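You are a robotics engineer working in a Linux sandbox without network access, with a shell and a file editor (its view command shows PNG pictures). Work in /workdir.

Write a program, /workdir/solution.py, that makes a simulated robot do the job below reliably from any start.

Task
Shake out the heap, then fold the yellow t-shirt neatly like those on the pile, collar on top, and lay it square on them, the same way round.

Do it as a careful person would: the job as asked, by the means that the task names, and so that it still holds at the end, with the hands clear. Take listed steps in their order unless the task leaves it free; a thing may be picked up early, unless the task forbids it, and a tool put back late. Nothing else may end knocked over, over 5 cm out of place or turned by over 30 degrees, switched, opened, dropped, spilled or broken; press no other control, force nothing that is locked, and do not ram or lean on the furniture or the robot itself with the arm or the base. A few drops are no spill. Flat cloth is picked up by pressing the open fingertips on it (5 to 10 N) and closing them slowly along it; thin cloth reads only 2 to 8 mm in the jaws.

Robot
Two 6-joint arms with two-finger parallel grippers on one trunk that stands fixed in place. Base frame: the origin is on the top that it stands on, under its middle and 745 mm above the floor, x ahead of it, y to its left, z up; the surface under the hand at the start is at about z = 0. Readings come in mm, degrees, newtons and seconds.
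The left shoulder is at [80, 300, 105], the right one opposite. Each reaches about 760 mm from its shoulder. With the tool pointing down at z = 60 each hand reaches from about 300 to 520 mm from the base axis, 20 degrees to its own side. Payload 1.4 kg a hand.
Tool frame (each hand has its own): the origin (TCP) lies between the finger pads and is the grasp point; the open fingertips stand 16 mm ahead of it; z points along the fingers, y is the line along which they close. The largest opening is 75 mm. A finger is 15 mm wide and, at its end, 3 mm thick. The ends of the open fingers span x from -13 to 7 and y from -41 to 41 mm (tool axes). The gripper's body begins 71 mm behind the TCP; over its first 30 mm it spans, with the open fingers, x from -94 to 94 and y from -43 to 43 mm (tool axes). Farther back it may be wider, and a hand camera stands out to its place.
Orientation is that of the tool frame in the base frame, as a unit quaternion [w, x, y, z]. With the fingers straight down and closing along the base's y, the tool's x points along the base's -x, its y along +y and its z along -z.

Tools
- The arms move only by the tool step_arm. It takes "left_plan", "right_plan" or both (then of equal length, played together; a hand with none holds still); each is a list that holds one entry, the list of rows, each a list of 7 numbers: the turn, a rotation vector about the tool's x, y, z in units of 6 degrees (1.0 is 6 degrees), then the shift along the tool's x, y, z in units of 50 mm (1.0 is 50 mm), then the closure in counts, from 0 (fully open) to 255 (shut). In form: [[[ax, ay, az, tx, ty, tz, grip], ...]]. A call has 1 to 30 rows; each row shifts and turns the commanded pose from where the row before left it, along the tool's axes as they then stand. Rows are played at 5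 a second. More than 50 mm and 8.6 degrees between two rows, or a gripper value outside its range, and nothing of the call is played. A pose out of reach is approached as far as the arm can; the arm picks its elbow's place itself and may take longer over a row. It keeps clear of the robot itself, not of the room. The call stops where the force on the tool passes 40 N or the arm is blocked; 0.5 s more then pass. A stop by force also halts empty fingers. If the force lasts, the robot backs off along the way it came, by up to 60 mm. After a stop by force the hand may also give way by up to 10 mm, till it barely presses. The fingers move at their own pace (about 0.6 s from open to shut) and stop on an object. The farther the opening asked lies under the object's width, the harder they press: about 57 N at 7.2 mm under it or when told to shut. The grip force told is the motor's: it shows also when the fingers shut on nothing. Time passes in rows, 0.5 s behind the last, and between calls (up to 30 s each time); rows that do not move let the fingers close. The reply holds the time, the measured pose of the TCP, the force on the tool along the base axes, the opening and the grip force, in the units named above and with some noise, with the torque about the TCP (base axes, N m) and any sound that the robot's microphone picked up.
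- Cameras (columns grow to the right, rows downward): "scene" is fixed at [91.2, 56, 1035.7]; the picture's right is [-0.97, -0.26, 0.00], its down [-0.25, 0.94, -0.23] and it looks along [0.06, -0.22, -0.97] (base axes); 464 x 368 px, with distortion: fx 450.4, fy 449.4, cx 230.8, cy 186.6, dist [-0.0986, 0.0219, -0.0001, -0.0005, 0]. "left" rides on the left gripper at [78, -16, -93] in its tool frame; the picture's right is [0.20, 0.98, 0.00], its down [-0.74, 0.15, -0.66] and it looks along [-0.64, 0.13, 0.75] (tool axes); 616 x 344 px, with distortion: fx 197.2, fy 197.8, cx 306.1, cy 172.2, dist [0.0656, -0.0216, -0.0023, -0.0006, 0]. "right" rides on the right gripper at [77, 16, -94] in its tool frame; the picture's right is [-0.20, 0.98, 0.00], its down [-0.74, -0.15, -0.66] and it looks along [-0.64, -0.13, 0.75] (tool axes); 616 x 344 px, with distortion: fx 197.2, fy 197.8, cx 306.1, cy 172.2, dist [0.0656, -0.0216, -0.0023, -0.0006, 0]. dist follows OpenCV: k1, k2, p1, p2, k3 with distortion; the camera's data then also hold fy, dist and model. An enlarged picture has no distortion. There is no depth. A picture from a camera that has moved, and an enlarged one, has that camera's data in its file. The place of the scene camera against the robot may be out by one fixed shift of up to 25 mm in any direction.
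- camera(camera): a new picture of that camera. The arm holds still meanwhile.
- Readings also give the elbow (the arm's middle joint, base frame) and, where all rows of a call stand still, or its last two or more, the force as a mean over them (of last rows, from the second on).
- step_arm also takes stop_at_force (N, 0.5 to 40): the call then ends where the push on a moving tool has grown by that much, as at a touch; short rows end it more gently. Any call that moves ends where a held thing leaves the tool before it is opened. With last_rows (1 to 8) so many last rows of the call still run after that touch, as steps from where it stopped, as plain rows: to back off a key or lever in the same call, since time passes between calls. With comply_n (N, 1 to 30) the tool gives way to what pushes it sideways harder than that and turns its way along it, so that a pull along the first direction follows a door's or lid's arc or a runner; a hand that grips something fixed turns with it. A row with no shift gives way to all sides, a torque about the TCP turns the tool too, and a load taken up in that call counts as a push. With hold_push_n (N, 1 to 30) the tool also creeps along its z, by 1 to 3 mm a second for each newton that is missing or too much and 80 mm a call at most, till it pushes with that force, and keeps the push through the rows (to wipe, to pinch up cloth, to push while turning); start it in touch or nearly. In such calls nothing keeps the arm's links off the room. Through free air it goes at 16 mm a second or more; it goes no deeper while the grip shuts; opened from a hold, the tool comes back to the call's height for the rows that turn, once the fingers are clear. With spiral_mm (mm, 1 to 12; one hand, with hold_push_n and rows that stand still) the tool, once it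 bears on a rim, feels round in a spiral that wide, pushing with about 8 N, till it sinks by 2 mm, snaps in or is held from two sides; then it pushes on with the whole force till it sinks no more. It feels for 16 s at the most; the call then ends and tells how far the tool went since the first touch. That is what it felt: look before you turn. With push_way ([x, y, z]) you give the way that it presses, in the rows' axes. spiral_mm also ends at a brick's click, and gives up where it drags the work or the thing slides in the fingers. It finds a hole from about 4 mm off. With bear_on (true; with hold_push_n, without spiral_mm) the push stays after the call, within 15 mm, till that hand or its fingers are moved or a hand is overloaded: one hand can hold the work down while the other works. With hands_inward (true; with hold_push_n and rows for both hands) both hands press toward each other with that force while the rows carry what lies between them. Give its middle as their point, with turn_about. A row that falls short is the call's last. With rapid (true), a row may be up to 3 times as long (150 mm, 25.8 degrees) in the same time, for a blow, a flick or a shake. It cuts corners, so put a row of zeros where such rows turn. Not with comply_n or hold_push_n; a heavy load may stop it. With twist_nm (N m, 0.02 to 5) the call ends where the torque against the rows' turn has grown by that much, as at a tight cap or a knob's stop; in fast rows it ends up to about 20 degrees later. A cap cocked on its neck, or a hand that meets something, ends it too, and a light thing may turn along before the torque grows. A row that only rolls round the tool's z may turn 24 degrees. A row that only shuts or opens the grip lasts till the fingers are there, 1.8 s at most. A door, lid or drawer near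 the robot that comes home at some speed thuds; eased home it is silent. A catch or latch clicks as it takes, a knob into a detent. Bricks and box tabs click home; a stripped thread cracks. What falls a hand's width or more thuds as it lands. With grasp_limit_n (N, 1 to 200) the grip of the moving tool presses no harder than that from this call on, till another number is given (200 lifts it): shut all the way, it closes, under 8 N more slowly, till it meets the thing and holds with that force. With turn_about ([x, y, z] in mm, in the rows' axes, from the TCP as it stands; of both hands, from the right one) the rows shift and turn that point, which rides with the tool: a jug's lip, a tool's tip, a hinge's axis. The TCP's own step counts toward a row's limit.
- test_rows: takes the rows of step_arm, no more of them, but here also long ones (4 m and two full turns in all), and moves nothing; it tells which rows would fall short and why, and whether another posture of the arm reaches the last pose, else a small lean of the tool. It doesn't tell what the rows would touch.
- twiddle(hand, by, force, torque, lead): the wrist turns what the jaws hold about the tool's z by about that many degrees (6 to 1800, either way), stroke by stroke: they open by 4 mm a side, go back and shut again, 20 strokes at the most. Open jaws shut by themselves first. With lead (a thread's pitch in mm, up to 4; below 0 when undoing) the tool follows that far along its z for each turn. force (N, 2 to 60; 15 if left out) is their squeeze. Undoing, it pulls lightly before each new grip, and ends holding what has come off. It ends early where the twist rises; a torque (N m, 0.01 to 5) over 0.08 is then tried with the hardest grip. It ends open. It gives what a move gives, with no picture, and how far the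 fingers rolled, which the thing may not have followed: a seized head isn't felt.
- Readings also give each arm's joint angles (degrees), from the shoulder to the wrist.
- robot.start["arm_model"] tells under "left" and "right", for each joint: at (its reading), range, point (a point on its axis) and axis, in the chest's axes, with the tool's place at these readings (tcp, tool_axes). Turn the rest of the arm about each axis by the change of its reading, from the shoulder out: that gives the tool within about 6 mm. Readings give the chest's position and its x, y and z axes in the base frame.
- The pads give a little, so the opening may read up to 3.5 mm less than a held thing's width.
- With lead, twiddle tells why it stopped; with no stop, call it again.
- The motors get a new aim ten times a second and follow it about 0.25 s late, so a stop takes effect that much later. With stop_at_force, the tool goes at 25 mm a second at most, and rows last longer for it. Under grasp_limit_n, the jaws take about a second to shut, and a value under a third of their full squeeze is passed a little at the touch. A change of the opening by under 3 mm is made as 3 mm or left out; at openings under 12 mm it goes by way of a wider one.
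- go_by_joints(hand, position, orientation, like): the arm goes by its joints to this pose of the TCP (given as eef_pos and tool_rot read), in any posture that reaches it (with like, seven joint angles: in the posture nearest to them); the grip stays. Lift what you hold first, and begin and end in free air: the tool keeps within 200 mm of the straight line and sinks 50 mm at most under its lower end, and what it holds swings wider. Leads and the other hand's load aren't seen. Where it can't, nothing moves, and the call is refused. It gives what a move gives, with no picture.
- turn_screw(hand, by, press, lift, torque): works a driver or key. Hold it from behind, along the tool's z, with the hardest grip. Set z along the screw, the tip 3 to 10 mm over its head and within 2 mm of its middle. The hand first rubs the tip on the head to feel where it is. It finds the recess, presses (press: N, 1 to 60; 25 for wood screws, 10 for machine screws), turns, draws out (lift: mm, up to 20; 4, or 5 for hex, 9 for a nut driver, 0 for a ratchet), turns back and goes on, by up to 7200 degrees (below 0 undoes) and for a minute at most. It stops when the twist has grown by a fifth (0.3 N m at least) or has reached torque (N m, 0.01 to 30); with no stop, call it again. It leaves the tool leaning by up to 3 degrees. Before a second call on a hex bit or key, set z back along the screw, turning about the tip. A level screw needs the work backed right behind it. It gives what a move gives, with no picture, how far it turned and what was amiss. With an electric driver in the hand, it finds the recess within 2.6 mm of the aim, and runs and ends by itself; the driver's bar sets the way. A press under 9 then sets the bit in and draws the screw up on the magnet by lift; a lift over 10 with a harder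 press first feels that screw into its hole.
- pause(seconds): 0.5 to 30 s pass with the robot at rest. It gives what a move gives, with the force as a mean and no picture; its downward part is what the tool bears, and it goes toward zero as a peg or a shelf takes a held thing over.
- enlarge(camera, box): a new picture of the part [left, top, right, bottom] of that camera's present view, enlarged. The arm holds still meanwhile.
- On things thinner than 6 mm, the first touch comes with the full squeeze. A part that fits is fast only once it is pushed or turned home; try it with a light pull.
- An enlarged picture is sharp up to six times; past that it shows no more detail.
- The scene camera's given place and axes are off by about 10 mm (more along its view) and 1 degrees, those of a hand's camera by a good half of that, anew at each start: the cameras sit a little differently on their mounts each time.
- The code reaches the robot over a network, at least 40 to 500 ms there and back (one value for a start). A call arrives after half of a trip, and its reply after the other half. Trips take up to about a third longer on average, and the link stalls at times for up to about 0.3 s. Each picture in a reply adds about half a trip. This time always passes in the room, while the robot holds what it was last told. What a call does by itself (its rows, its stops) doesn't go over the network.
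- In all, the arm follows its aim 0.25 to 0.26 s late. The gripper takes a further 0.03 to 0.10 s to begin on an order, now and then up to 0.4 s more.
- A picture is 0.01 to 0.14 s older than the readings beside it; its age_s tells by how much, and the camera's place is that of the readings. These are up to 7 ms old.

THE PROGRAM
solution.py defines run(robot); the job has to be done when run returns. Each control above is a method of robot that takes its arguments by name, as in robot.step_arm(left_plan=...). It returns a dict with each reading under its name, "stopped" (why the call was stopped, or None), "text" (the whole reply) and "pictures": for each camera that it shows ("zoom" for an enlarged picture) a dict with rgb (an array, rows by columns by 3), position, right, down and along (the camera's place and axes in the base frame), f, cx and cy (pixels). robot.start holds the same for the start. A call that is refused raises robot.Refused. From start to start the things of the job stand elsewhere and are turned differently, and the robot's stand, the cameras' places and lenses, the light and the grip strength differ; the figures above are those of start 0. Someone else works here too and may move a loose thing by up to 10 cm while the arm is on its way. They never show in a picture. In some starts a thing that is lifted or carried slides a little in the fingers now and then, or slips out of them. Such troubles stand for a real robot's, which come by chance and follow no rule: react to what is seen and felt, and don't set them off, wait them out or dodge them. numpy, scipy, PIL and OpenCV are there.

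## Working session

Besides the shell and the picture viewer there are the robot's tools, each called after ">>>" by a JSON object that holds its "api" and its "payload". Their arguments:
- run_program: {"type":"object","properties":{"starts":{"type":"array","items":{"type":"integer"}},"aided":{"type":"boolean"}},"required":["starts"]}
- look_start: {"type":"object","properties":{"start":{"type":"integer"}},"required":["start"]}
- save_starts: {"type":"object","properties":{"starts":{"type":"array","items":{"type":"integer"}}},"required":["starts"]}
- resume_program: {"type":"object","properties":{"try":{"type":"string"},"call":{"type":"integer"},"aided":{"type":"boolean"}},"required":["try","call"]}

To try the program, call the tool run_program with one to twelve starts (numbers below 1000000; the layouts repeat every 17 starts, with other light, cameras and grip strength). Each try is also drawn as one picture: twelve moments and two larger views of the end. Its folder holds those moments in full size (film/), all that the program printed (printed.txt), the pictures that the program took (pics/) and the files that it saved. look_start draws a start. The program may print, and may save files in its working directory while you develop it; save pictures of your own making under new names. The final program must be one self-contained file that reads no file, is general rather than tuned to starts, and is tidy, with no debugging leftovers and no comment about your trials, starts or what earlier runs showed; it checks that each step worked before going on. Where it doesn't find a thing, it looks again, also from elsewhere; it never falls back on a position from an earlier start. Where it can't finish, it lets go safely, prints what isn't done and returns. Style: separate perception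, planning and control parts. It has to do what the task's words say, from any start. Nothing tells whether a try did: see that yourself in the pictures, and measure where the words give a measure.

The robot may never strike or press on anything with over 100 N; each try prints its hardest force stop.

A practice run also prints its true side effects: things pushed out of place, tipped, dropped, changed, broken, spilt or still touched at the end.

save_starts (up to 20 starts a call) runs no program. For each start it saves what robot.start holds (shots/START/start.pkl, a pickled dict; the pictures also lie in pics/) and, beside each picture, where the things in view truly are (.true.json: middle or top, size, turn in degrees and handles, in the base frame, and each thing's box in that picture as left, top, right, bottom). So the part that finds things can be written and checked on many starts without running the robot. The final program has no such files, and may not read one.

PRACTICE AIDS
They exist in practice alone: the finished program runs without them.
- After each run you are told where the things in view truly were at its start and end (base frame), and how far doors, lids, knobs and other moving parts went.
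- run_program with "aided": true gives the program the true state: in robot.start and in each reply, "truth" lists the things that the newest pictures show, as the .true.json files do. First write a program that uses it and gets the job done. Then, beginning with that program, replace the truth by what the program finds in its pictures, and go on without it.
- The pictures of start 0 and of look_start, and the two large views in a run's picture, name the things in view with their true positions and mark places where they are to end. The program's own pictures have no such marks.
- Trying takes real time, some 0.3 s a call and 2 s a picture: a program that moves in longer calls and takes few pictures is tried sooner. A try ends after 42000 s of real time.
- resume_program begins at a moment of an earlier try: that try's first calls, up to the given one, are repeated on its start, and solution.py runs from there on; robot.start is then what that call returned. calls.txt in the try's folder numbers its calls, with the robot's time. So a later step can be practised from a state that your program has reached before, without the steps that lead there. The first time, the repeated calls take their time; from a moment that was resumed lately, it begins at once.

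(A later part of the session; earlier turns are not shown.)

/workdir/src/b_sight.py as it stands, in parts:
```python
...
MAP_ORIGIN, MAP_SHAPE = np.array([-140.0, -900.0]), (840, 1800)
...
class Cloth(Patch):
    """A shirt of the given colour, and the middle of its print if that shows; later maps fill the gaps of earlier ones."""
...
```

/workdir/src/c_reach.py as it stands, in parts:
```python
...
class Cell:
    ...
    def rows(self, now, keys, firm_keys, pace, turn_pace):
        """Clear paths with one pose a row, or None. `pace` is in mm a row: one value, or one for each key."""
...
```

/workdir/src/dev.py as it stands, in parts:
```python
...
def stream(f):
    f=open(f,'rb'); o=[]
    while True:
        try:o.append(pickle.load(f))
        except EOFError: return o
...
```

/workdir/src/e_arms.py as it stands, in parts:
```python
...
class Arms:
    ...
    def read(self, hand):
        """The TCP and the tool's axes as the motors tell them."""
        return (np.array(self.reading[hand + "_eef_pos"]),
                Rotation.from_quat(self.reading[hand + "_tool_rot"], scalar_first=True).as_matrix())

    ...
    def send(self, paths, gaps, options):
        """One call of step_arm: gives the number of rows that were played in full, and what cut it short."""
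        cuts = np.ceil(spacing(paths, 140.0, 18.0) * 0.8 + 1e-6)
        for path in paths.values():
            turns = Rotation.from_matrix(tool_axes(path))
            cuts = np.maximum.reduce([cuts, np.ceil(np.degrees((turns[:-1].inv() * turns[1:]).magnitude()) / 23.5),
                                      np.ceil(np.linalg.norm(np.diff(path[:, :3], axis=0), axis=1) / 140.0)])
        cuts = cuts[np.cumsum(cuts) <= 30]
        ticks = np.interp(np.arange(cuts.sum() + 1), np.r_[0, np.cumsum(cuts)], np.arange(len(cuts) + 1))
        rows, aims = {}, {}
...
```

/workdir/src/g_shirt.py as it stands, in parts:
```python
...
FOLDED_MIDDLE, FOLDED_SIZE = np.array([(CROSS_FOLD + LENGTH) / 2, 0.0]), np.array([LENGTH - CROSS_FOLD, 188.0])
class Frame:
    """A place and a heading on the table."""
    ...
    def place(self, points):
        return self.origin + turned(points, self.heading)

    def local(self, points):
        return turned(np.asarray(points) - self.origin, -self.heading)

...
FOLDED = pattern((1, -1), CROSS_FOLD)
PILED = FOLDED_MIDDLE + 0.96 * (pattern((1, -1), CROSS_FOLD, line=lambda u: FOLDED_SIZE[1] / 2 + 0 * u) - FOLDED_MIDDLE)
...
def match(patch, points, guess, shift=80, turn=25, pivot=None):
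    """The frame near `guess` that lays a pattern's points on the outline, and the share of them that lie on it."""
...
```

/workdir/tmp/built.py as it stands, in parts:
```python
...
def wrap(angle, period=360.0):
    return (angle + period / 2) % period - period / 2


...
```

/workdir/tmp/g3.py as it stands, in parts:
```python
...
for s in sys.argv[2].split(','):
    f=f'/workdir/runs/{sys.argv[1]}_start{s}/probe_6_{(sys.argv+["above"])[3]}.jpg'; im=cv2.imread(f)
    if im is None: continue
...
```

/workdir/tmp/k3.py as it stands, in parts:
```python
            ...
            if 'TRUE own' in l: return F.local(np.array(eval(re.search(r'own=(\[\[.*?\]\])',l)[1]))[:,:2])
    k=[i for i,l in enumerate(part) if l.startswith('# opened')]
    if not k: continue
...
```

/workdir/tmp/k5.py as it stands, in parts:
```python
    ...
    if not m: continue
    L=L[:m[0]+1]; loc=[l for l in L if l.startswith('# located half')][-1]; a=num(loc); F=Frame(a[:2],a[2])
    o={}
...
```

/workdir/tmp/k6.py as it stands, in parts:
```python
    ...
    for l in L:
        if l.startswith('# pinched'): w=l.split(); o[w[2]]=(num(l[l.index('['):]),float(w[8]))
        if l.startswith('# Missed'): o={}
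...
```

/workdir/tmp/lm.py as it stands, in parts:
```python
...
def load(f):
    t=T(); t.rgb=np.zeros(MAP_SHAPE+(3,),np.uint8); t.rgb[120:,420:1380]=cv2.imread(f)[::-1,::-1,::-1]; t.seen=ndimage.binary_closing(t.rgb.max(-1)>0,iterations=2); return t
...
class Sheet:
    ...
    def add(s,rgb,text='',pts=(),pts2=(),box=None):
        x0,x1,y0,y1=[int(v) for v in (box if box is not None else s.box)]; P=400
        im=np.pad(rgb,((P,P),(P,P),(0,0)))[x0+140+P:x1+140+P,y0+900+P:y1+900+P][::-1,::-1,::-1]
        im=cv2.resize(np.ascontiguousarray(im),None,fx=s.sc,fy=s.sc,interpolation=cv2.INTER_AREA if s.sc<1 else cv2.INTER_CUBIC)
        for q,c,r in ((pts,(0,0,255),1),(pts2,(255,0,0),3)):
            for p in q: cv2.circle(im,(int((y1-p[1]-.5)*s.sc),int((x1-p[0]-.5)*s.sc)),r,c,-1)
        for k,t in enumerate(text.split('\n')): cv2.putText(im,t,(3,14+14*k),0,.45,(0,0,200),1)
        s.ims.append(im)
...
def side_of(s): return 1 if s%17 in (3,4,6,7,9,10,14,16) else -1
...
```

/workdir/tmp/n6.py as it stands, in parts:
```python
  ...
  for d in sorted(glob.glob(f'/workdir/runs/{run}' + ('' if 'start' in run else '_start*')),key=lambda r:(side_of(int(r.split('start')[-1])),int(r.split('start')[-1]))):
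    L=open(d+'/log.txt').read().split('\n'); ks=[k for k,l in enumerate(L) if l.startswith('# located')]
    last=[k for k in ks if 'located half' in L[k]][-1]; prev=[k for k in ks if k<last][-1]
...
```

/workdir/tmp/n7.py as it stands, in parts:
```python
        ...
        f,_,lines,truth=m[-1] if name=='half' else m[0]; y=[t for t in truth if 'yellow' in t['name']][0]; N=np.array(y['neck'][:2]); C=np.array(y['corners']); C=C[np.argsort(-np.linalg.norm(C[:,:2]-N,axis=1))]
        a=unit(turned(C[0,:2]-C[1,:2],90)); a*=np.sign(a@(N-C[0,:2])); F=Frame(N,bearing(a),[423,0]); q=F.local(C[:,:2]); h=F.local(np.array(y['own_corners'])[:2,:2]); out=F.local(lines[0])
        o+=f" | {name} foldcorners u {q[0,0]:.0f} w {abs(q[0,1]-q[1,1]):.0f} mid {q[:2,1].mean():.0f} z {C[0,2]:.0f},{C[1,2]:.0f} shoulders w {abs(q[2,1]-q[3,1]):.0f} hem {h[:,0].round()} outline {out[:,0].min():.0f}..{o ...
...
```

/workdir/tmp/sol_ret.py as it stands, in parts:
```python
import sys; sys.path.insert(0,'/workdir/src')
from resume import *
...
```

View /workdir/tmp/a.png

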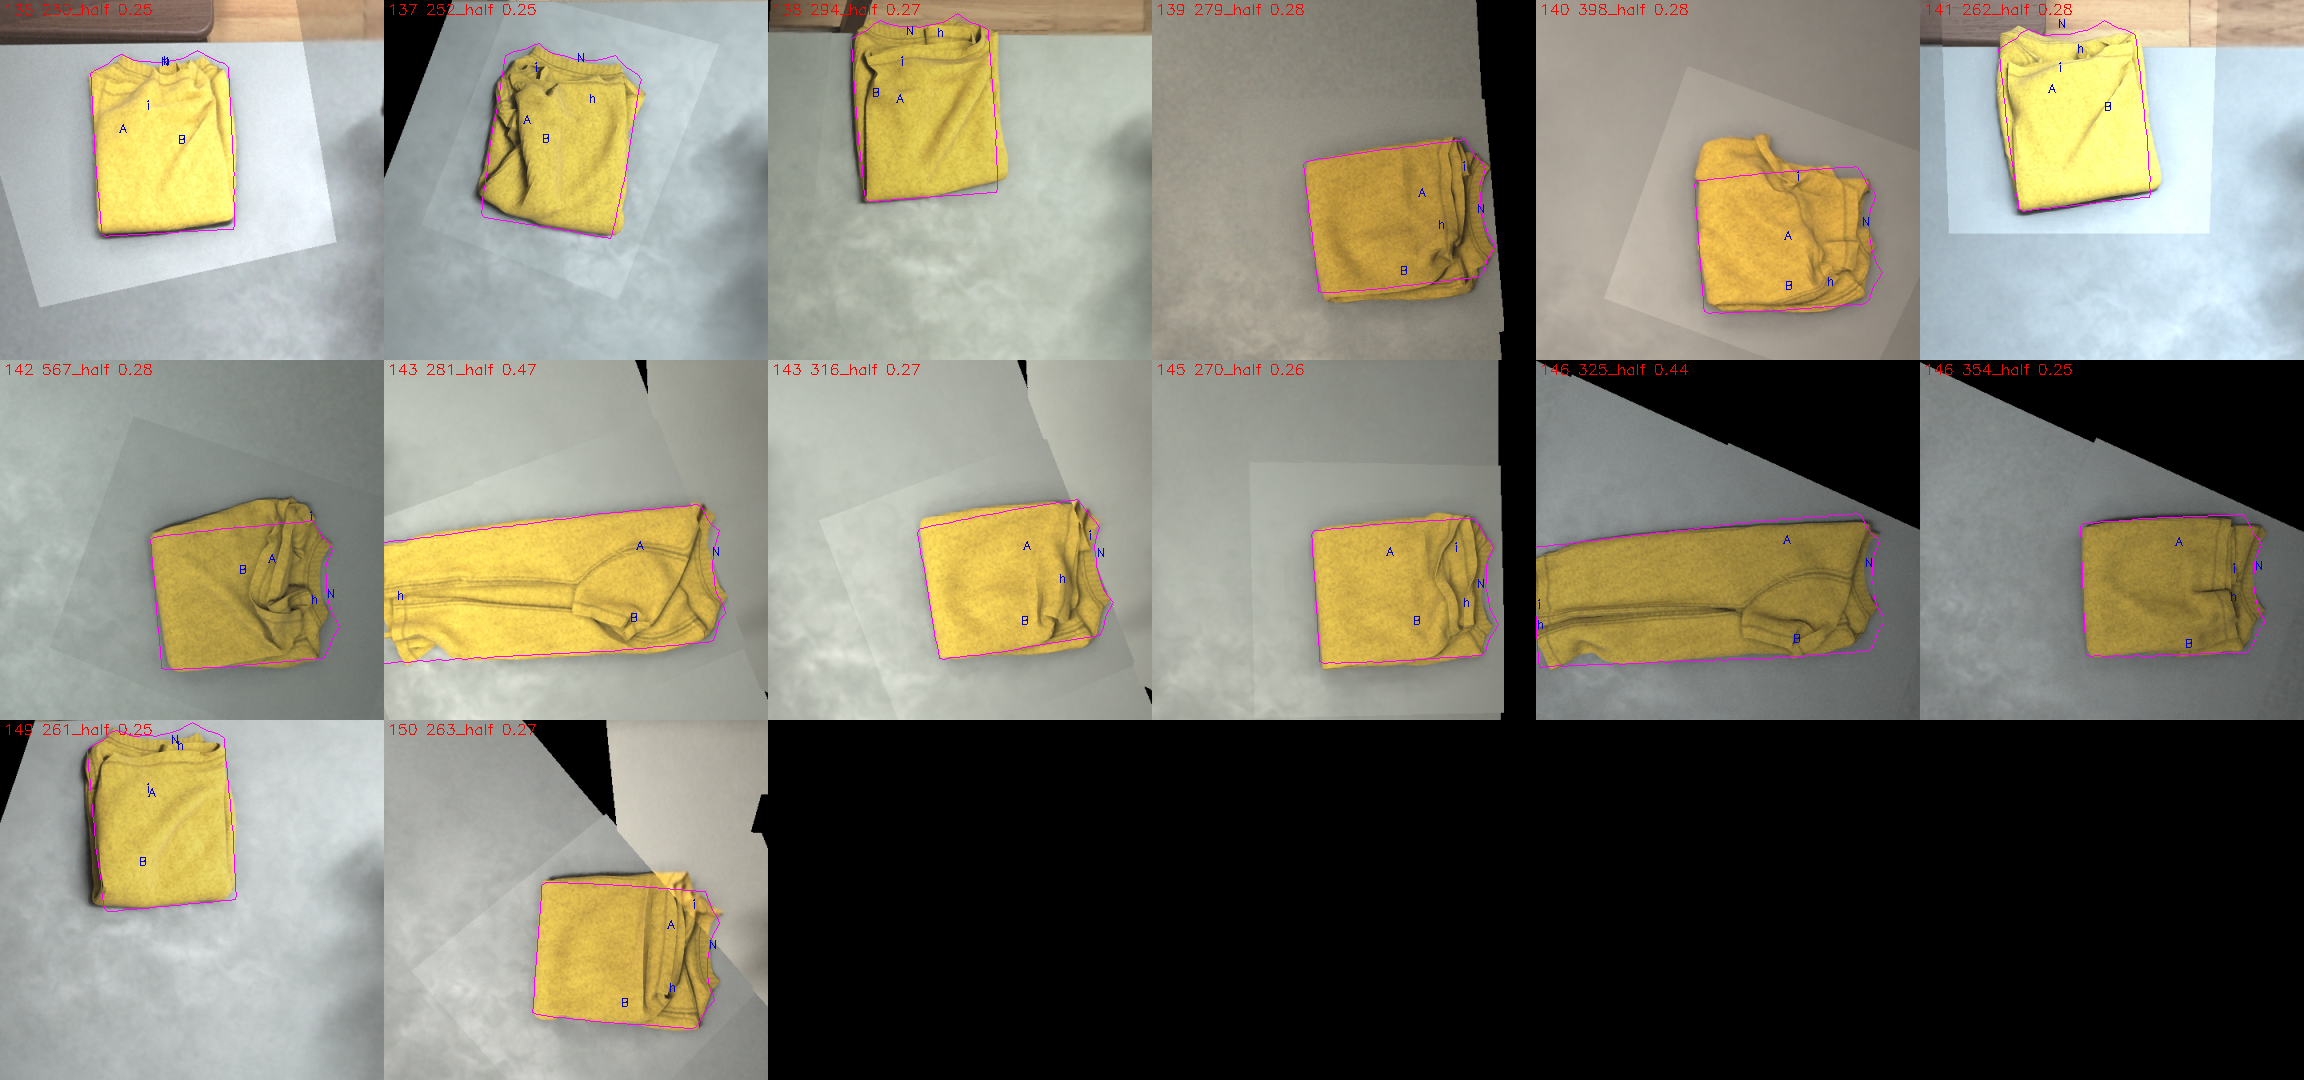

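```bash
cd /workdir/tmp; cat > p3.py <<'E'
from lm import *
for run in sys.argv[1].split(','):
  for d in sorted(glob.glob(f'/workdir/runs/{run}_start*'),key=lambda r:(side_of(int(r.split('start')[-1])),int(r.split('start')[-1]))):
    M=stream(d+'/maps.pkl'); H=[m for m in M if m[0][8:-4]=='half']; Tp=[m for m in M if m[0][8:-4]=='top']; s=int(d.split('start')[-1])
    if not H: continue
    def size(o):
        best=None
        c,(w,h),a=cv2.minAreaRect(o.astype(np.float32)); fill=cv2.contourArea(o.astype(np.float32))/w/h
        return '%4.0f x%4.0f fill %.2f'%(max(w,h),min(w,h),fill)
    o,p=H[-1][2]; ex=[-cv2.pointPolygonTest(p.astype(np.float32),tuple(map(float,q)),True) for q in o[::4]]
    print(run,str(s).rjust(3),'LR'[side_of(s)<0],'packet',size(o),'out %3.0f'%max(ex),'| top',size(Tp[-1][2][0]) if Tp else '')
E
python p3.py 026,027,028,029
```

```text
026   0 R packet  227 x 186 fill 0.91 out  13 | top  243 x 195 fill 0.84
026   2 R packet  222 x 184 fill 0.87 out   7 | top  256 x 193 fill 0.72
026   5 R packet  230 x 182 fill 0.89 out   6 | top  246 x 189 fill 0.88
026   8 R packet  234 x 185 fill 0.89 out   9 | top  231 x 187 fill 0.86
026  11 R packet  222 x 191 fill 0.88 out  14 | top  241 x 205 fill 0.83
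026   3 L packet  233 x 197 fill 0.89 out  15 | top  238 x 214 fill 0.86
026   4 L packet  235 x 193 fill 0.88 out  15 | top  246 x 212 fill 0.85
026   6 L packet  228 x 196 fill 0.88 out  17 | top  232 x 221 fill 0.84
026   7 L packet  233 x 225 fill 0.85 out  46 | top  241 x 234 fill 0.83
026   9 L packet  228 x 205 fill 0.84 out  30 | top  253 x 218 fill 0.79
026  14 L packet  244 x 208 fill 0.85 out  31 | top  256 x 222 fill 0.86
027   7 L packet  237 x 205 fill 0.85 out  29 | top  246 x 200 fill 0.86
027   9 L packet  230 x 220 fill 0.85 out  33 | top  237 x 225 fill 0.85
027  14 L packet  226 x 207 fill 0.85 out  22 | top  254 x 213 fill 0.84
027  16 L packet  229 x 203 fill 0.89 out  27 | top  239 x 227 fill 0.79
027  20 L packet  229 x 193 fill 0.87 out  15 | top  233 x 199 fill 0.86
028 103 R packet  232 x 184 fill 0.90 out  10 | top  246 x 184 fill 0.91
028 114 R packet  221 x 182 fill 0.88 out  10 | top  257 x 202 fill 0.85
028 115 R packet  228 x 184 fill 0.88 out   7 | top  240 x 202 fill 0.85
028 117 R packet  226 x 190 fill 0.86 out  14 | top  251 x 201 fill 0.80
028 105 L packet  241 x 204 fill 0.85 out  24 | top  240 x 228 fill 0.82
028 106 L packet  223 x 176 fill 0.90 out   3 | top 
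028 108 L packet  226 x 194 fill 0.88 out  14 | top  236 x 222 fill 0.83
028 109 L packet  233 x 211 fill 0.83 out  33 | top  242 x 222 fill 0.85
028 111 L packet  232 x 204 fill 0.85 out  24 | top  231 x 215 fill 0.83
028 112 L packet  237 x 186 fill 0.90 out  23 | top  243 x 201 fill 0.87
028 116 L packet  223 x 185 fill 0.89 out   9 | top  236 x 223 fill 0.83
028 118 L packet  231 x 203 fill 0.88 out  28 | top  241 x 211 fill 0.81
029 136 R packet  224 x 179 fill 0.90 out   5 | top  246 x 179 fill 0.85
029 137 R packet  219 x 187 fill 0.87 out  11 | top  232 x 179 fill 0.90
029 138 R packet  228 x 188 fill 0.90 out  14 | top  246 x 184 fill 0.85
029 141 R packet  230 x 189 fill 0.87 out  14 | top  259 x 189 fill 0.67
029 149 R packet  226 x 186 fill 0.85 out  14 | top  248 x 171 fill 0.86
029 139 L packet  232 x 201 fill 0.87 out  22 | top  235 x 219 fill 0.82
029 140 L packet  227 x 223 fill 0.80 out  50 | top  239 x 236 fill 0.80
029 142 L packet  226 x 212 fill 0.83 out  32 | top 
029 143 L packet  225 x 192 fill 0.90 out  13 | top  238 x 200 fill 0.89
029 145 L packet  226 x 189 fill 0.88 out   9 | top  229 x 213 fill 0.83
029 146 L packet  230 x 176 fill 0.89 out  12 | top  233 x 209 fill 0.81
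029 150 L packet  230 x 200 fill 0.87 out  23 | top  238 x 219 fill 0.84
```

```bash
cd /workdir/tmp; cat > p4.py <<'E'
# p4.py RUN starts : strip, packet (mirrored so it can be compared with the top), held, top; collar up, 1.3 px/mm
from lm import *
sc=1.3; rows=[]
def cut(d,f,F,mirror,label,pts=()):
    t=load(d+'/'+f); U,W=np.meshgrid(np.arange(470,170,-1/sc),np.arange(135,-135,-1/sc)*(-1 if mirror else 1),indexing='ij')
    P=(F.place(np.stack([U,W],-1))-MAP_ORIGIN).astype(np.float32); im=cv2.remap(t.rgb[...,::-1].copy(),P[...,1],P[...,0],cv2.INTER_CUBIC)
    px=lambda q:(int((135-q[1]*(-1 if mirror else 1))*sc),int((470-q[0])*sc))
    for v in (94.5,-94.5): cv2.line(im,px((470,v)),px((170,v)),(0,0,255),1)
    for q,n in zip(pts,'hiABN'): cv2.putText(im,n,tuple(np.add(px(F.local(np.array(q[:2]))),(-4,4)).tolist()),0,.5,(160,0,0),1)
    cv2.putText(im,label,(3,13),0,.5,(0,0,0),1); return im
def frame_of(line,shape):
    a,b=shape-shape.mean(0),line-line.mean(0); ang=np.degrees(np.arctan2((a[:,0]*b[:,1]-a[:,1]*b[:,0]).sum(),(a*b).sum())); return Frame(line.mean(0),ang,shape.mean(0))
import g_shirt
for s in sys.argv[2].split(','):
    d=f'/workdir/runs/{sys.argv[1]}_start{s}'; M=stream(d+'/maps.pkl'); last=lambda *n:[m for m in M if m[0][8:-4] in n][-1]
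    Y=lambda m:(lambda y:y['own_corners']+[y['neck']])([t for t in m[3] if 'yellow' in t['name']][0]) if m[3] else ()
    h,tp,st=last('half'),last('top'),last('side','tuck'); c=Cloth([load(d+'/'+h[0])])
    Fh=max((match(c,FOLDED,Frame(c.centre,a,FOLDED_MIDDLE),20,20) for a in (0,-90)),key=lambda r:r[1]*(abs(wrap(r[0].heading+(90 if side_of(int(s))>0 else 0)))<30))[0]; Fp=frame_of(tp[2][1],PILED)
    rows.append(np.vstack([cut(d,st[0],Fh,True,s+' strip (mirrored)',Y(st)),cut(d,h[0],Fh,True,'packet (mirrored)',Y(h)),cut(d,last('p5')[0],Fp,False,'held'),cut(d,tp[0],Fp,False,'top',Y(tp))]))
cv2.imwrite('a.png',np.hstack(rows))
E
python p4.py 029 145,146,143,150,136
```

```text
(no output)
```

View /workdir/tmp/a.png

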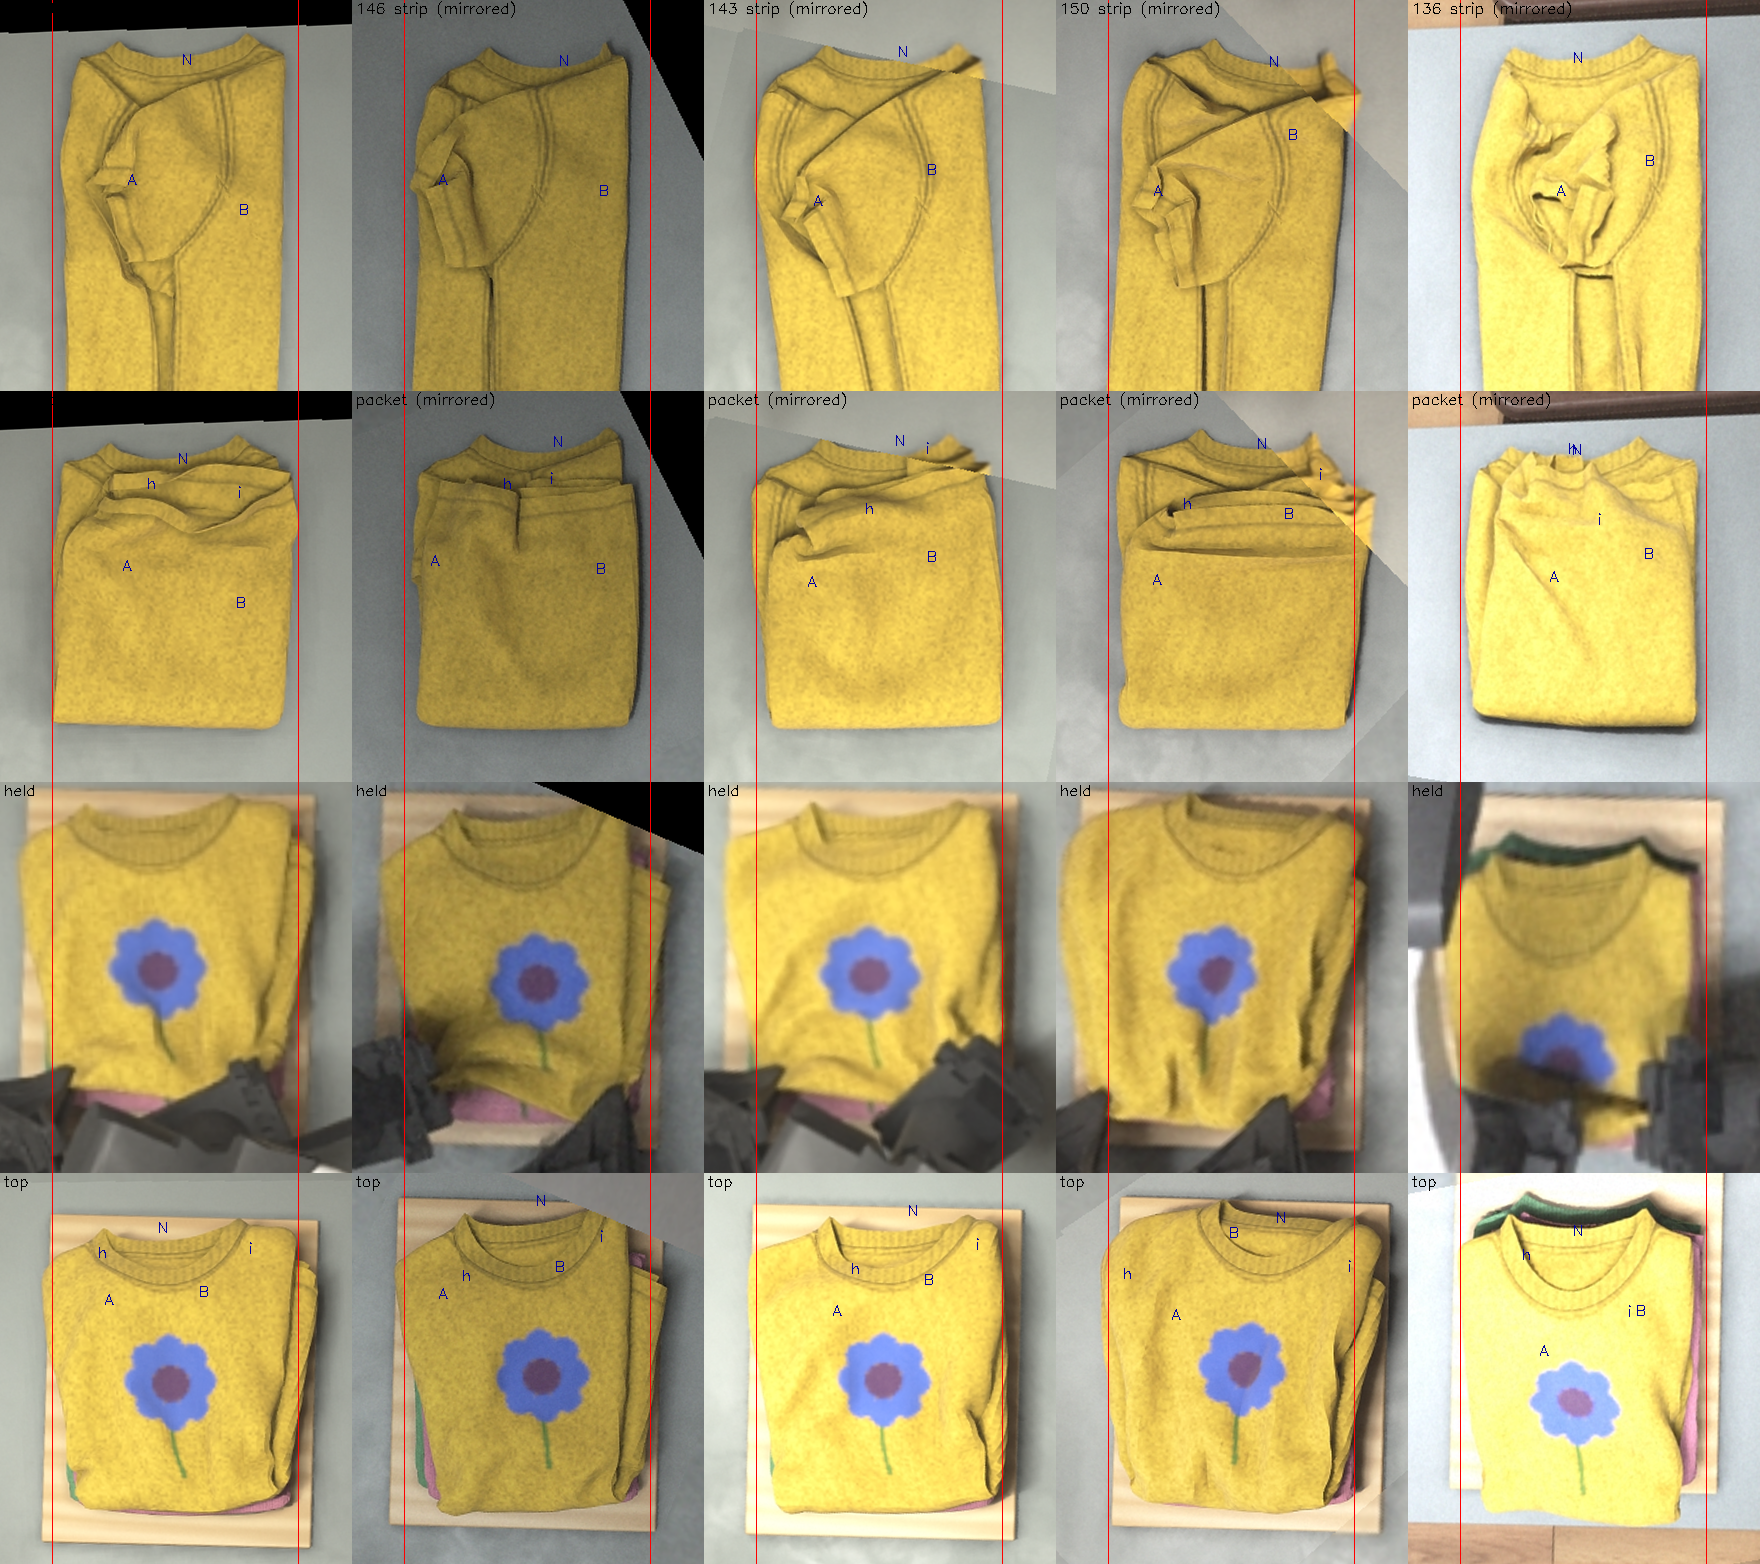

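```bash
cd /workdir/tmp; cat > p5.py <<'E'
# p5.py RUN starts: measured tips, spin and lean through T1, in the frames of packet / pile
import sys; sys.path.insert(0,'/workdir/src')
from j_job import *
from dev import stream
import re
np.set_printoptions(precision=0,suppress=True,linewidth=200)
for s in sys.argv[2].split(','):
    d=f'/workdir/runs/{sys.argv[1]}_start{s}'; L=open(d+'/log.txt').read().split('\n')
    k=max(i for i,l in enumerate(L) if l.startswith('# take'))
    print('=====',s,[l for l in L if l.startswith('# located half')][-1],[l[:40] for l in L[:k] if l.startswith('# pile')][-1])
    for l in L[k:k+22]:
        if l.startswith(('# take','# pinched','# opened')): print(re.sub(r'array|[ ]+',' ',l)[:260])
        elif 'step_arm' in l: print('   ',l[:170])
        if l.startswith('# opened'): break
E
python p5.py 029 145,146,150,136,137; sed -n 1,340p ../src/c_reach.py | grep -n "def \|^[A-Z_, ]* =" 
```

```text
===== 145 # located half [290.2 204.8] -86.4 1.0 38269.0 # pile [422.9 138.7] -2.3 0.98 36397.0 [
# take {'left':  ([227.1, -47.9, 15.7, 21.6, 38.8, -0.2]), 'right':  ([372.4, -35.2, 15.8, 156.6, -2.1, -14.9])} {'right':  ([327.2, 71.8, 81.6, 114.7, 32.6, 10.6]), 'left':  ([ 332.6, 221.2, 78.1, -101.3, 38.4, -52.6])}
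    289 step_arm real=3245 t=382.3 right_plan=4 left_plan=4 rapid=True | l [220.8, -26.3, 22.5] F=[-1, 1, 3] gap=51.0 | r [378.7, 3.5, 26.1] F=[1, 1, 5] gap=54.0
    290 step_arm real=3267 t=383.1 right_plan=1 left_plan=1 | l [221.6, -25.8, 21.0] F=[-2, -1, 9] gap=51.0 | r [378.5, 3.3, 23.5] F=[-1, 0, 6] gap=54.0
    291 step_arm real=3290 t=384.0 right_plan=1 | r [378.4, 2.1, 21.2] F=[0, 1, 7] gap=54.0
    292 step_arm real=3311 t=384.9 right_plan=1 | r [378.9, 3.0, 20.1] F=[0, 1, 7] gap=54.0
    293 step_arm real=3346 t=385.9 right_plan=2 left_plan=2 | l [223.8, -29.2, 19.5] F=[-5, 3, 14] gap=31.7 | r [375.4, -8.6, 17.5] F=[-2, 2, 8] gap=33.4
    294 step_arm real=3614 t=392.3 right_plan=4 left_plan=4 | l [234.8, -48.2, 20.0] F=[-2, 4, 10] gap=6.7 | r [371.0, -23.7, 17.8] F=[1, 2, 11] gap=7.6
# pinched right Scoop 48 lag -3.3 gap 7.6 [-2.9 -2.3 -0.2]
# pinched left Scoop 48 lag -2.1 gap 6.7 [ 5.6 -0. 5.8]
    297 step_arm real=3823 t=398.3 right_plan=24 left_plan=24 rapid=True | l [457.2, 141.3, 264.1] F=[-2, 0, -2] gap=4.6 | r [511.1, 11.4, 281.6] F=[-2, -1, -1] gap=6.5
    298 step_arm real=3912 t=401.5 right_plan=13 left_plan=13 rapid=True | l [330.7, 219.0, 77.0] F=[2, 0, 1] gap=4.6 | r [326.5, 87.8, 89.2] F=[1, 4, 0] gap=6.3
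    302 step_arm real=3976 t=403.7 right_plan=3 left_plan=3 | l [314.6, 215.3, 96.2] F=[1, -2, -1] gap=52.7 | r [307.8, 82.3, 103.5] F=[2, 2, 0] gap=54.2
# opened 48 [6.3, 4.6]
===== 146 # located half [303.8 205.9] -87.6 0.99 36306.0 # pile [416. 131.] -1.6 0.99 36196.0 [28
# take {'left':  ([238.5, -40.9, 15.7, -6.6, 34.1, -18.6]), 'right':  ([384.9, -36.9, 15.8, 155.4, -9.7, -11.5])} {'right':  ([317. , 65.3, 79.5, 115.4, 51.9, 2.5]), 'left':  ([330.3, 211.5, 83.3, -73.6, 12.4, -42.2])}
    377 step_arm real=4584 t=541.9 right_plan=4 left_plan=4 | l [243.2, -37.0, 35.1] F=[-3, 1, 9] gap=48.2 | r [403.1, -19.5, 22.4] F=[0, 0, 2] gap=53.6
    378 step_arm real=4601 t=542.8 right_plan=1 | r [402.8, -19.5, 19.9] F=[3, 2, 8] gap=53.6
    379 step_arm real=4626 t=543.9 right_plan=2 left_plan=2 | l [243.8, -34.1, 32.8] F=[-8, 10, 24] gap=28.8 | r [399.4, -31.4, 19.0] F=[-1, 0, 7] gap=33.1
    380 step_arm real=4644 t=545.0 left_plan=2 | l [242.3, -40.9, 33.7] F=[-5, 9, 14] gap=28.4
    381 step_arm real=4675 t=546.5 right_plan=4 left_plan=4 | l [245.1, -62.8, 35.4] F=[-1, -1, 5] gap=5.0 | r [392.8, -45.0, 19.6] F=[-2, 1, 10] gap=6.5
# pinched right Scoop 48 lag -2.4 gap 6.5 [ 0.9 -3. 0.6]
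# pinched left Scoop 48 lag -2.9 gap 5.0 [ 6.9 -3.7 6.8]
    384 step_arm real=4796 t=552.7 right_plan=24 left_plan=24 rapid=True | l [538.8, 171.4, 279.0] F=[1, 0, 2] gap=4.7 | r [545.2, 29.8, 273.0] F=[-3, -2, -1] gap=4.7
    385 step_arm real=4863 t=555.4 right_plan=10 left_plan=10 rapid=True | l [349.7, 200.3, 91.5] F=[2, 0, 0] gap=4.7 | r [331.4, 62.3, 82.9] F=[0, 2, 0] gap=4.7
    389 step_arm real=4915 t=557.9 right_plan=3 left_plan=3 | l [326.1, 193.5, 91.9] F=[2, 0, 1] gap=52.6 | r [317.7, 52.9, 99.0] F=[1, 0, -1] gap=52.9
# opened 48 [4.7, 4.7]
===== 150 # located half [330.1 217.7] -94.2 0.83 40172.0 # pile [426.  173.8] -1.1 0.99 37187.0 [
# take {'left':  ([239.2, -26.3, 15.7, 31.8, 38.2, 6.6]), 'right':  ([384.2, -30.3, 15.8, 157.8, -1.8, -14.9])} {'right':  ([328.4, 103.5, 79. , 106.9, 44.8, 17.8]), 'left':  ([ 333.5, 252.9, 79.3, -109.1, 36.2, -42.2])}
    283 step_arm real=2655 t=410.2 right_plan=4 left_plan=4 | l [221.9, -1.4, 23.7] F=[1, 0, 2] gap=59.5 | r [387.7, -6.3, 25.2] F=[-3, -2, 1] gap=50.6
    284 step_arm real=2678 t=411.1 right_plan=1 left_plan=1 | l [221.5, -1.5, 22.6] F=[-2, 0, 9] gap=59.5 | r [387.6, -6.2, 22.2] F=[2, 4, 5] gap=50.6
    285 step_arm real=2703 t=412.0 right_plan=1 | r [387.8, -6.8, 20.9] F=[1, 2, 8] gap=50.6
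    286 step_arm real=2738 t=413.1 right_plan=2 left_plan=2 | l [226.2, -4.7, 20.9] F=[-8, 1, 15] gap=36.6 | r [384.0, -18.1, 21.0] F=[2, 4, 8] gap=31.4
    287 step_arm real=2944 t=419.4 right_plan=4 left_plan=4 | l [241.0, -24.6, 21.3] F=[-2, 1, 9] gap=4.8 | r [379.7, -29.1, 22.2] F=[0, 4, 12] gap=6.8
# pinched right Scoop 48 lag 5.8 gap 6.8 [-1.4 6.8 0.6]
# pinched left Scoop 48 lag -2.0 gap 4.8 [5.6 1.1 4.8]
    290 step_arm real=3192 t=425.6 right_plan=24 left_plan=24 rapid=True | l [487.2, 190.1, 268.9] F=[-2, 0, -2] gap=2.9 | r [524.9, 54.7, 271.7] F=[-3, -4, 0] gap=6.1
    291 step_arm real=3288 t=428.5 right_plan=11 left_plan=11 rapid=True | l [328.2, 248.0, 78.8] F=[2, 0, 0] gap=2.8 | r [324.2, 110.8, 87.9] F=[1, 2, 0] gap=4.9
    295 step_arm real=3362 t=431.0 right_plan=3 left_plan=3 | l [312.4, 247.0, 97.2] F=[1, 0, -1] gap=50.8 | r [309.2, 107.1, 104.9] F=[0, 2, 0] gap=53.2
# opened 48 [4.9, 2.8]
===== 136 # located half [ 99.4 -21.7] 3.1 0.97 36284.0 # pile [ 391.2 -231.9] -178.0 0.99 36958
# take {'left':  ([344.5, 69.1, 15.7, -95.9, 10.7, -37.3]), 'right':  ([351.4, -79.4, 16.3, 102.1, 11.7, 14.8])} {'left':  ([ 466.5, -149.2, 80.3, -106. , 22.5, -52.2]), 'right':  ([ 471.2, -299.1, 84. , 83. , 19.3, 9.7])}
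    269 step_arm real=2460 t=348.8 left_plan=4 right_plan=4 | l [322.1, 64.4, 22.2] F=[0, 0, 3] gap=49.9 | r [331.5, -83.5, 22.2] F=[0, 0, 3] gap=49.0
    270 step_arm real=2484 t=349.6 left_plan=1 right_plan=1 | l [321.5, 63.7, 21.1] F=[-1, 4, 12] gap=49.9 | r [331.2, -83.7, 21.2] F=[0, 1, 9] gap=49.0
    271 step_arm real=2518 t=350.6 left_plan=2 right_plan=2 | l [334.7, 59.0, 20.6] F=[-5, 3, 9] gap=30.4 | r [333.7, -84.5, 19.9] F=[-5, 0, 18] gap=30.1
    272 step_arm real=2768 t=357.2 left_plan=4 right_plan=4 | l [348.1, 53.6, 22.4] F=[-2, 1, 8] gap=6.8 | r [354.9, -77.6, 20.0] F=[-3, -1, 8] gap=8.4
# pinched left Scoop 48 lag -5.7 gap 6.8 [ 4.3 -13.7 5.8]
# pinched right Scoop 48 lag -2.7 gap 8.4 [2.5 1.6 0.6]
    275 step_arm real=2957 t=362.9 left_plan=24 right_plan=24 rapid=True | l [460.4, -162.3, 88.8] F=[-2, 1, 1] gap=6.8 | r [464.6, -298.6, 86.7] F=[-3, 0, 0] gap=7.8
    279 step_arm real=3026 t=365.0 left_plan=3 right_plan=3 | l [482.4, -164.3, 102.6] F=[-4, 3, 0] gap=55.2 | r [491.0, -302.6, 97.2] F=[-3, 0, -1] gap=56.1
# opened 48 [6.8, 7.8]
===== 137 # located half [108.5  31.8] -9.5 0.87 35925.0 # pile [ 396.5 -264. ] -175.5 0.98 37446
# take {'left':  ([ 371.8, 66.4, 15.7, -108.5, 2.3, -38.7]), 'right':  ([345.6, -79.4, 16.3, 80.5, 16.3, 9.4])} {'left':  ([ 466. , -178.3, 80.3, -103.5, 24.7, -51.2]), 'right':  ([ 477.9, -328.6, 84. , 94.5, 17. , 13.4])}
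    269 step_arm real=3363 t=431.3 left_plan=4 right_plan=4 | l [348.8, 67.2, 25.3] F=[2, -1, 1] gap=47.6 | r [325.1, -74.4, 23.9] F=[0, 0, 2] gap=48.1
    270 step_arm real=3390 t=432.3 left_plan=1 right_plan=1 | l [350.3, 66.6, 22.7] F=[-1, 0, 5] gap=47.6 | r [325.1, -74.5, 21.3] F=[1, 1, 8] gap=48.1
    271 step_arm real=3416 t=433.3 left_plan=1 | l [349.4, 65.9, 22.2] F=[-1, 3, 9] gap=47.6
    272 step_arm real=3453 t=434.6 left_plan=2 right_plan=2 | l [357.6, 61.2, 21.4] F=[-5, 7, 15] gap=30.2 | r [335.5, -76.7, 20.2] F=[-4, 3, 11] gap=29.6
    273 step_arm real=3655 t=441.1 left_plan=4 right_plan=4 | l [376.0, 50.3, 24.4] F=[0, 0, 8] gap=4.9 | r [350.7, -77.7, 21.2] F=[-3, -2, 11] gap=8.6
# pinched left Scoop 48 lag -4.4 gap 4.9 [ 0.8 -11.6 4.8]
# pinched right Scoop 48 lag -4.1 gap 8.6 [4.3 0.9 1.4]
    276 step_arm real=3858 t=447.6 left_plan=24 right_plan=24 rapid=True | l [462.7, -192.1, 94.9] F=[-3, 3, 0] gap=4.7 | r [470.8, -326.5, 89.4] F=[-4, 1, -2] gap=7.8
    280 step_arm real=3983 t=450.8 left_plan=3 right_plan=3 | l [483.3, -192.3, 108.7] F=[-3, 4, 0] gap=52.3 | r [497.5, -325.5, 98.1] F=[-3, 0, -2] gap=55.9
# opened 48 [4.7, 7.8]
8:UPPER_ARM, FOREARM, FOREARM_OFFSET, WRIST_LINK = 264.0, 245.0, 60.0, 74.0
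9:TOOL_LENGTH, TOOL_OFFSET, FINGERTIP, OPEN, EMPTY_GAP = 166.3, 44.0, 16.0, 75.0, 0.4
10:SHOULDER_HEIGHT, SHOULDER_OFFSET = 105.0, 20.0
11:JOINT_LIMITS = np.array([[-140.0, -60.0, 0.0, -85.5, -78.0, -115.0], [140.0, 115.0, 170.0, 85.5, 78.0, 115.0]])
12:UP = np.array([0.0, 0.0, 1.0, 0.0, 0.0, 0.0])
13:LEAN_STEP = 6.0
14:LEANS = np.stack(np.meshgrid(*[np.arange(-120.0, 121.0, LEAN_STEP)] * 2, indexing="ij"), -1)
17:def foot(hand):
21:def pose(xy, z, spin, tilt=0.0):
26:def tool_axes(poses):
38:def on_tips(poses):
47:def tips_of(poses):
51:def stroked(poses, shift, cant):
59:def obliquity(skew):
64:def pose_from_axes(position, axes, near_spin):
70:def dot(a, b):
74:def arm_plane(swing):
81:def joint_angles(hand, tcp, axes):
100:def linkage(hand, angles):
119:def offset_tool(hand, tcp, axes, offsets):
126:BALL_RADII = np.array([57.0, 50.0, 42.0, 48.0, 44.0, 40.0, 58.0, 30.0, 38.0, 48.0])
127:ARM_GAP = 22.0
128:HAND_BALLS, HAND_RADII, CAMERA_BALL = slice(6, 9), np.array([60.0, 30.0, 55.0]), 7
131:def resample(path, ticks):
137:    FRONT, BACK, FLANK = 630.0, -170.0, 425.0
138:    EAVES, HEADROOM = 188.0, np.array([400.0, 377.0, 370.0, 364.0, 356.0, 356.0, 340.0, 372.0, 360.0, 400.0])
140:    def __init__(self):
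144:    def clearance(self, hand, balls):
166:    def strain(self, hand, poses, other=None):
182:    def obstacle(hand, poses):
185:    def choices(self, hand, tip, spin, slack=(0, 0), cants=(0.0,), lean=(0.0, 0.0), stroke=(0.0, 0.0)):
201:    def gaps(self, lefts, rights):
207:    def matches(self, choices, now):
219:    def lean_path(self, hand, path, firm, other):
252:    def worst_strain(self, now, paths):
261:    def plan(self, now, keys, firm_keys=(), step=16.0):
283:    def caution(self, now, paths):
289:    def rows(self, now, keys, firm_keys, pace, turn_pace):
311:    def hop(self, now, targets, height, detour):
322:    def route(self, now, targets, height):
336:def spacing(paths, pace, turn_pace):
```

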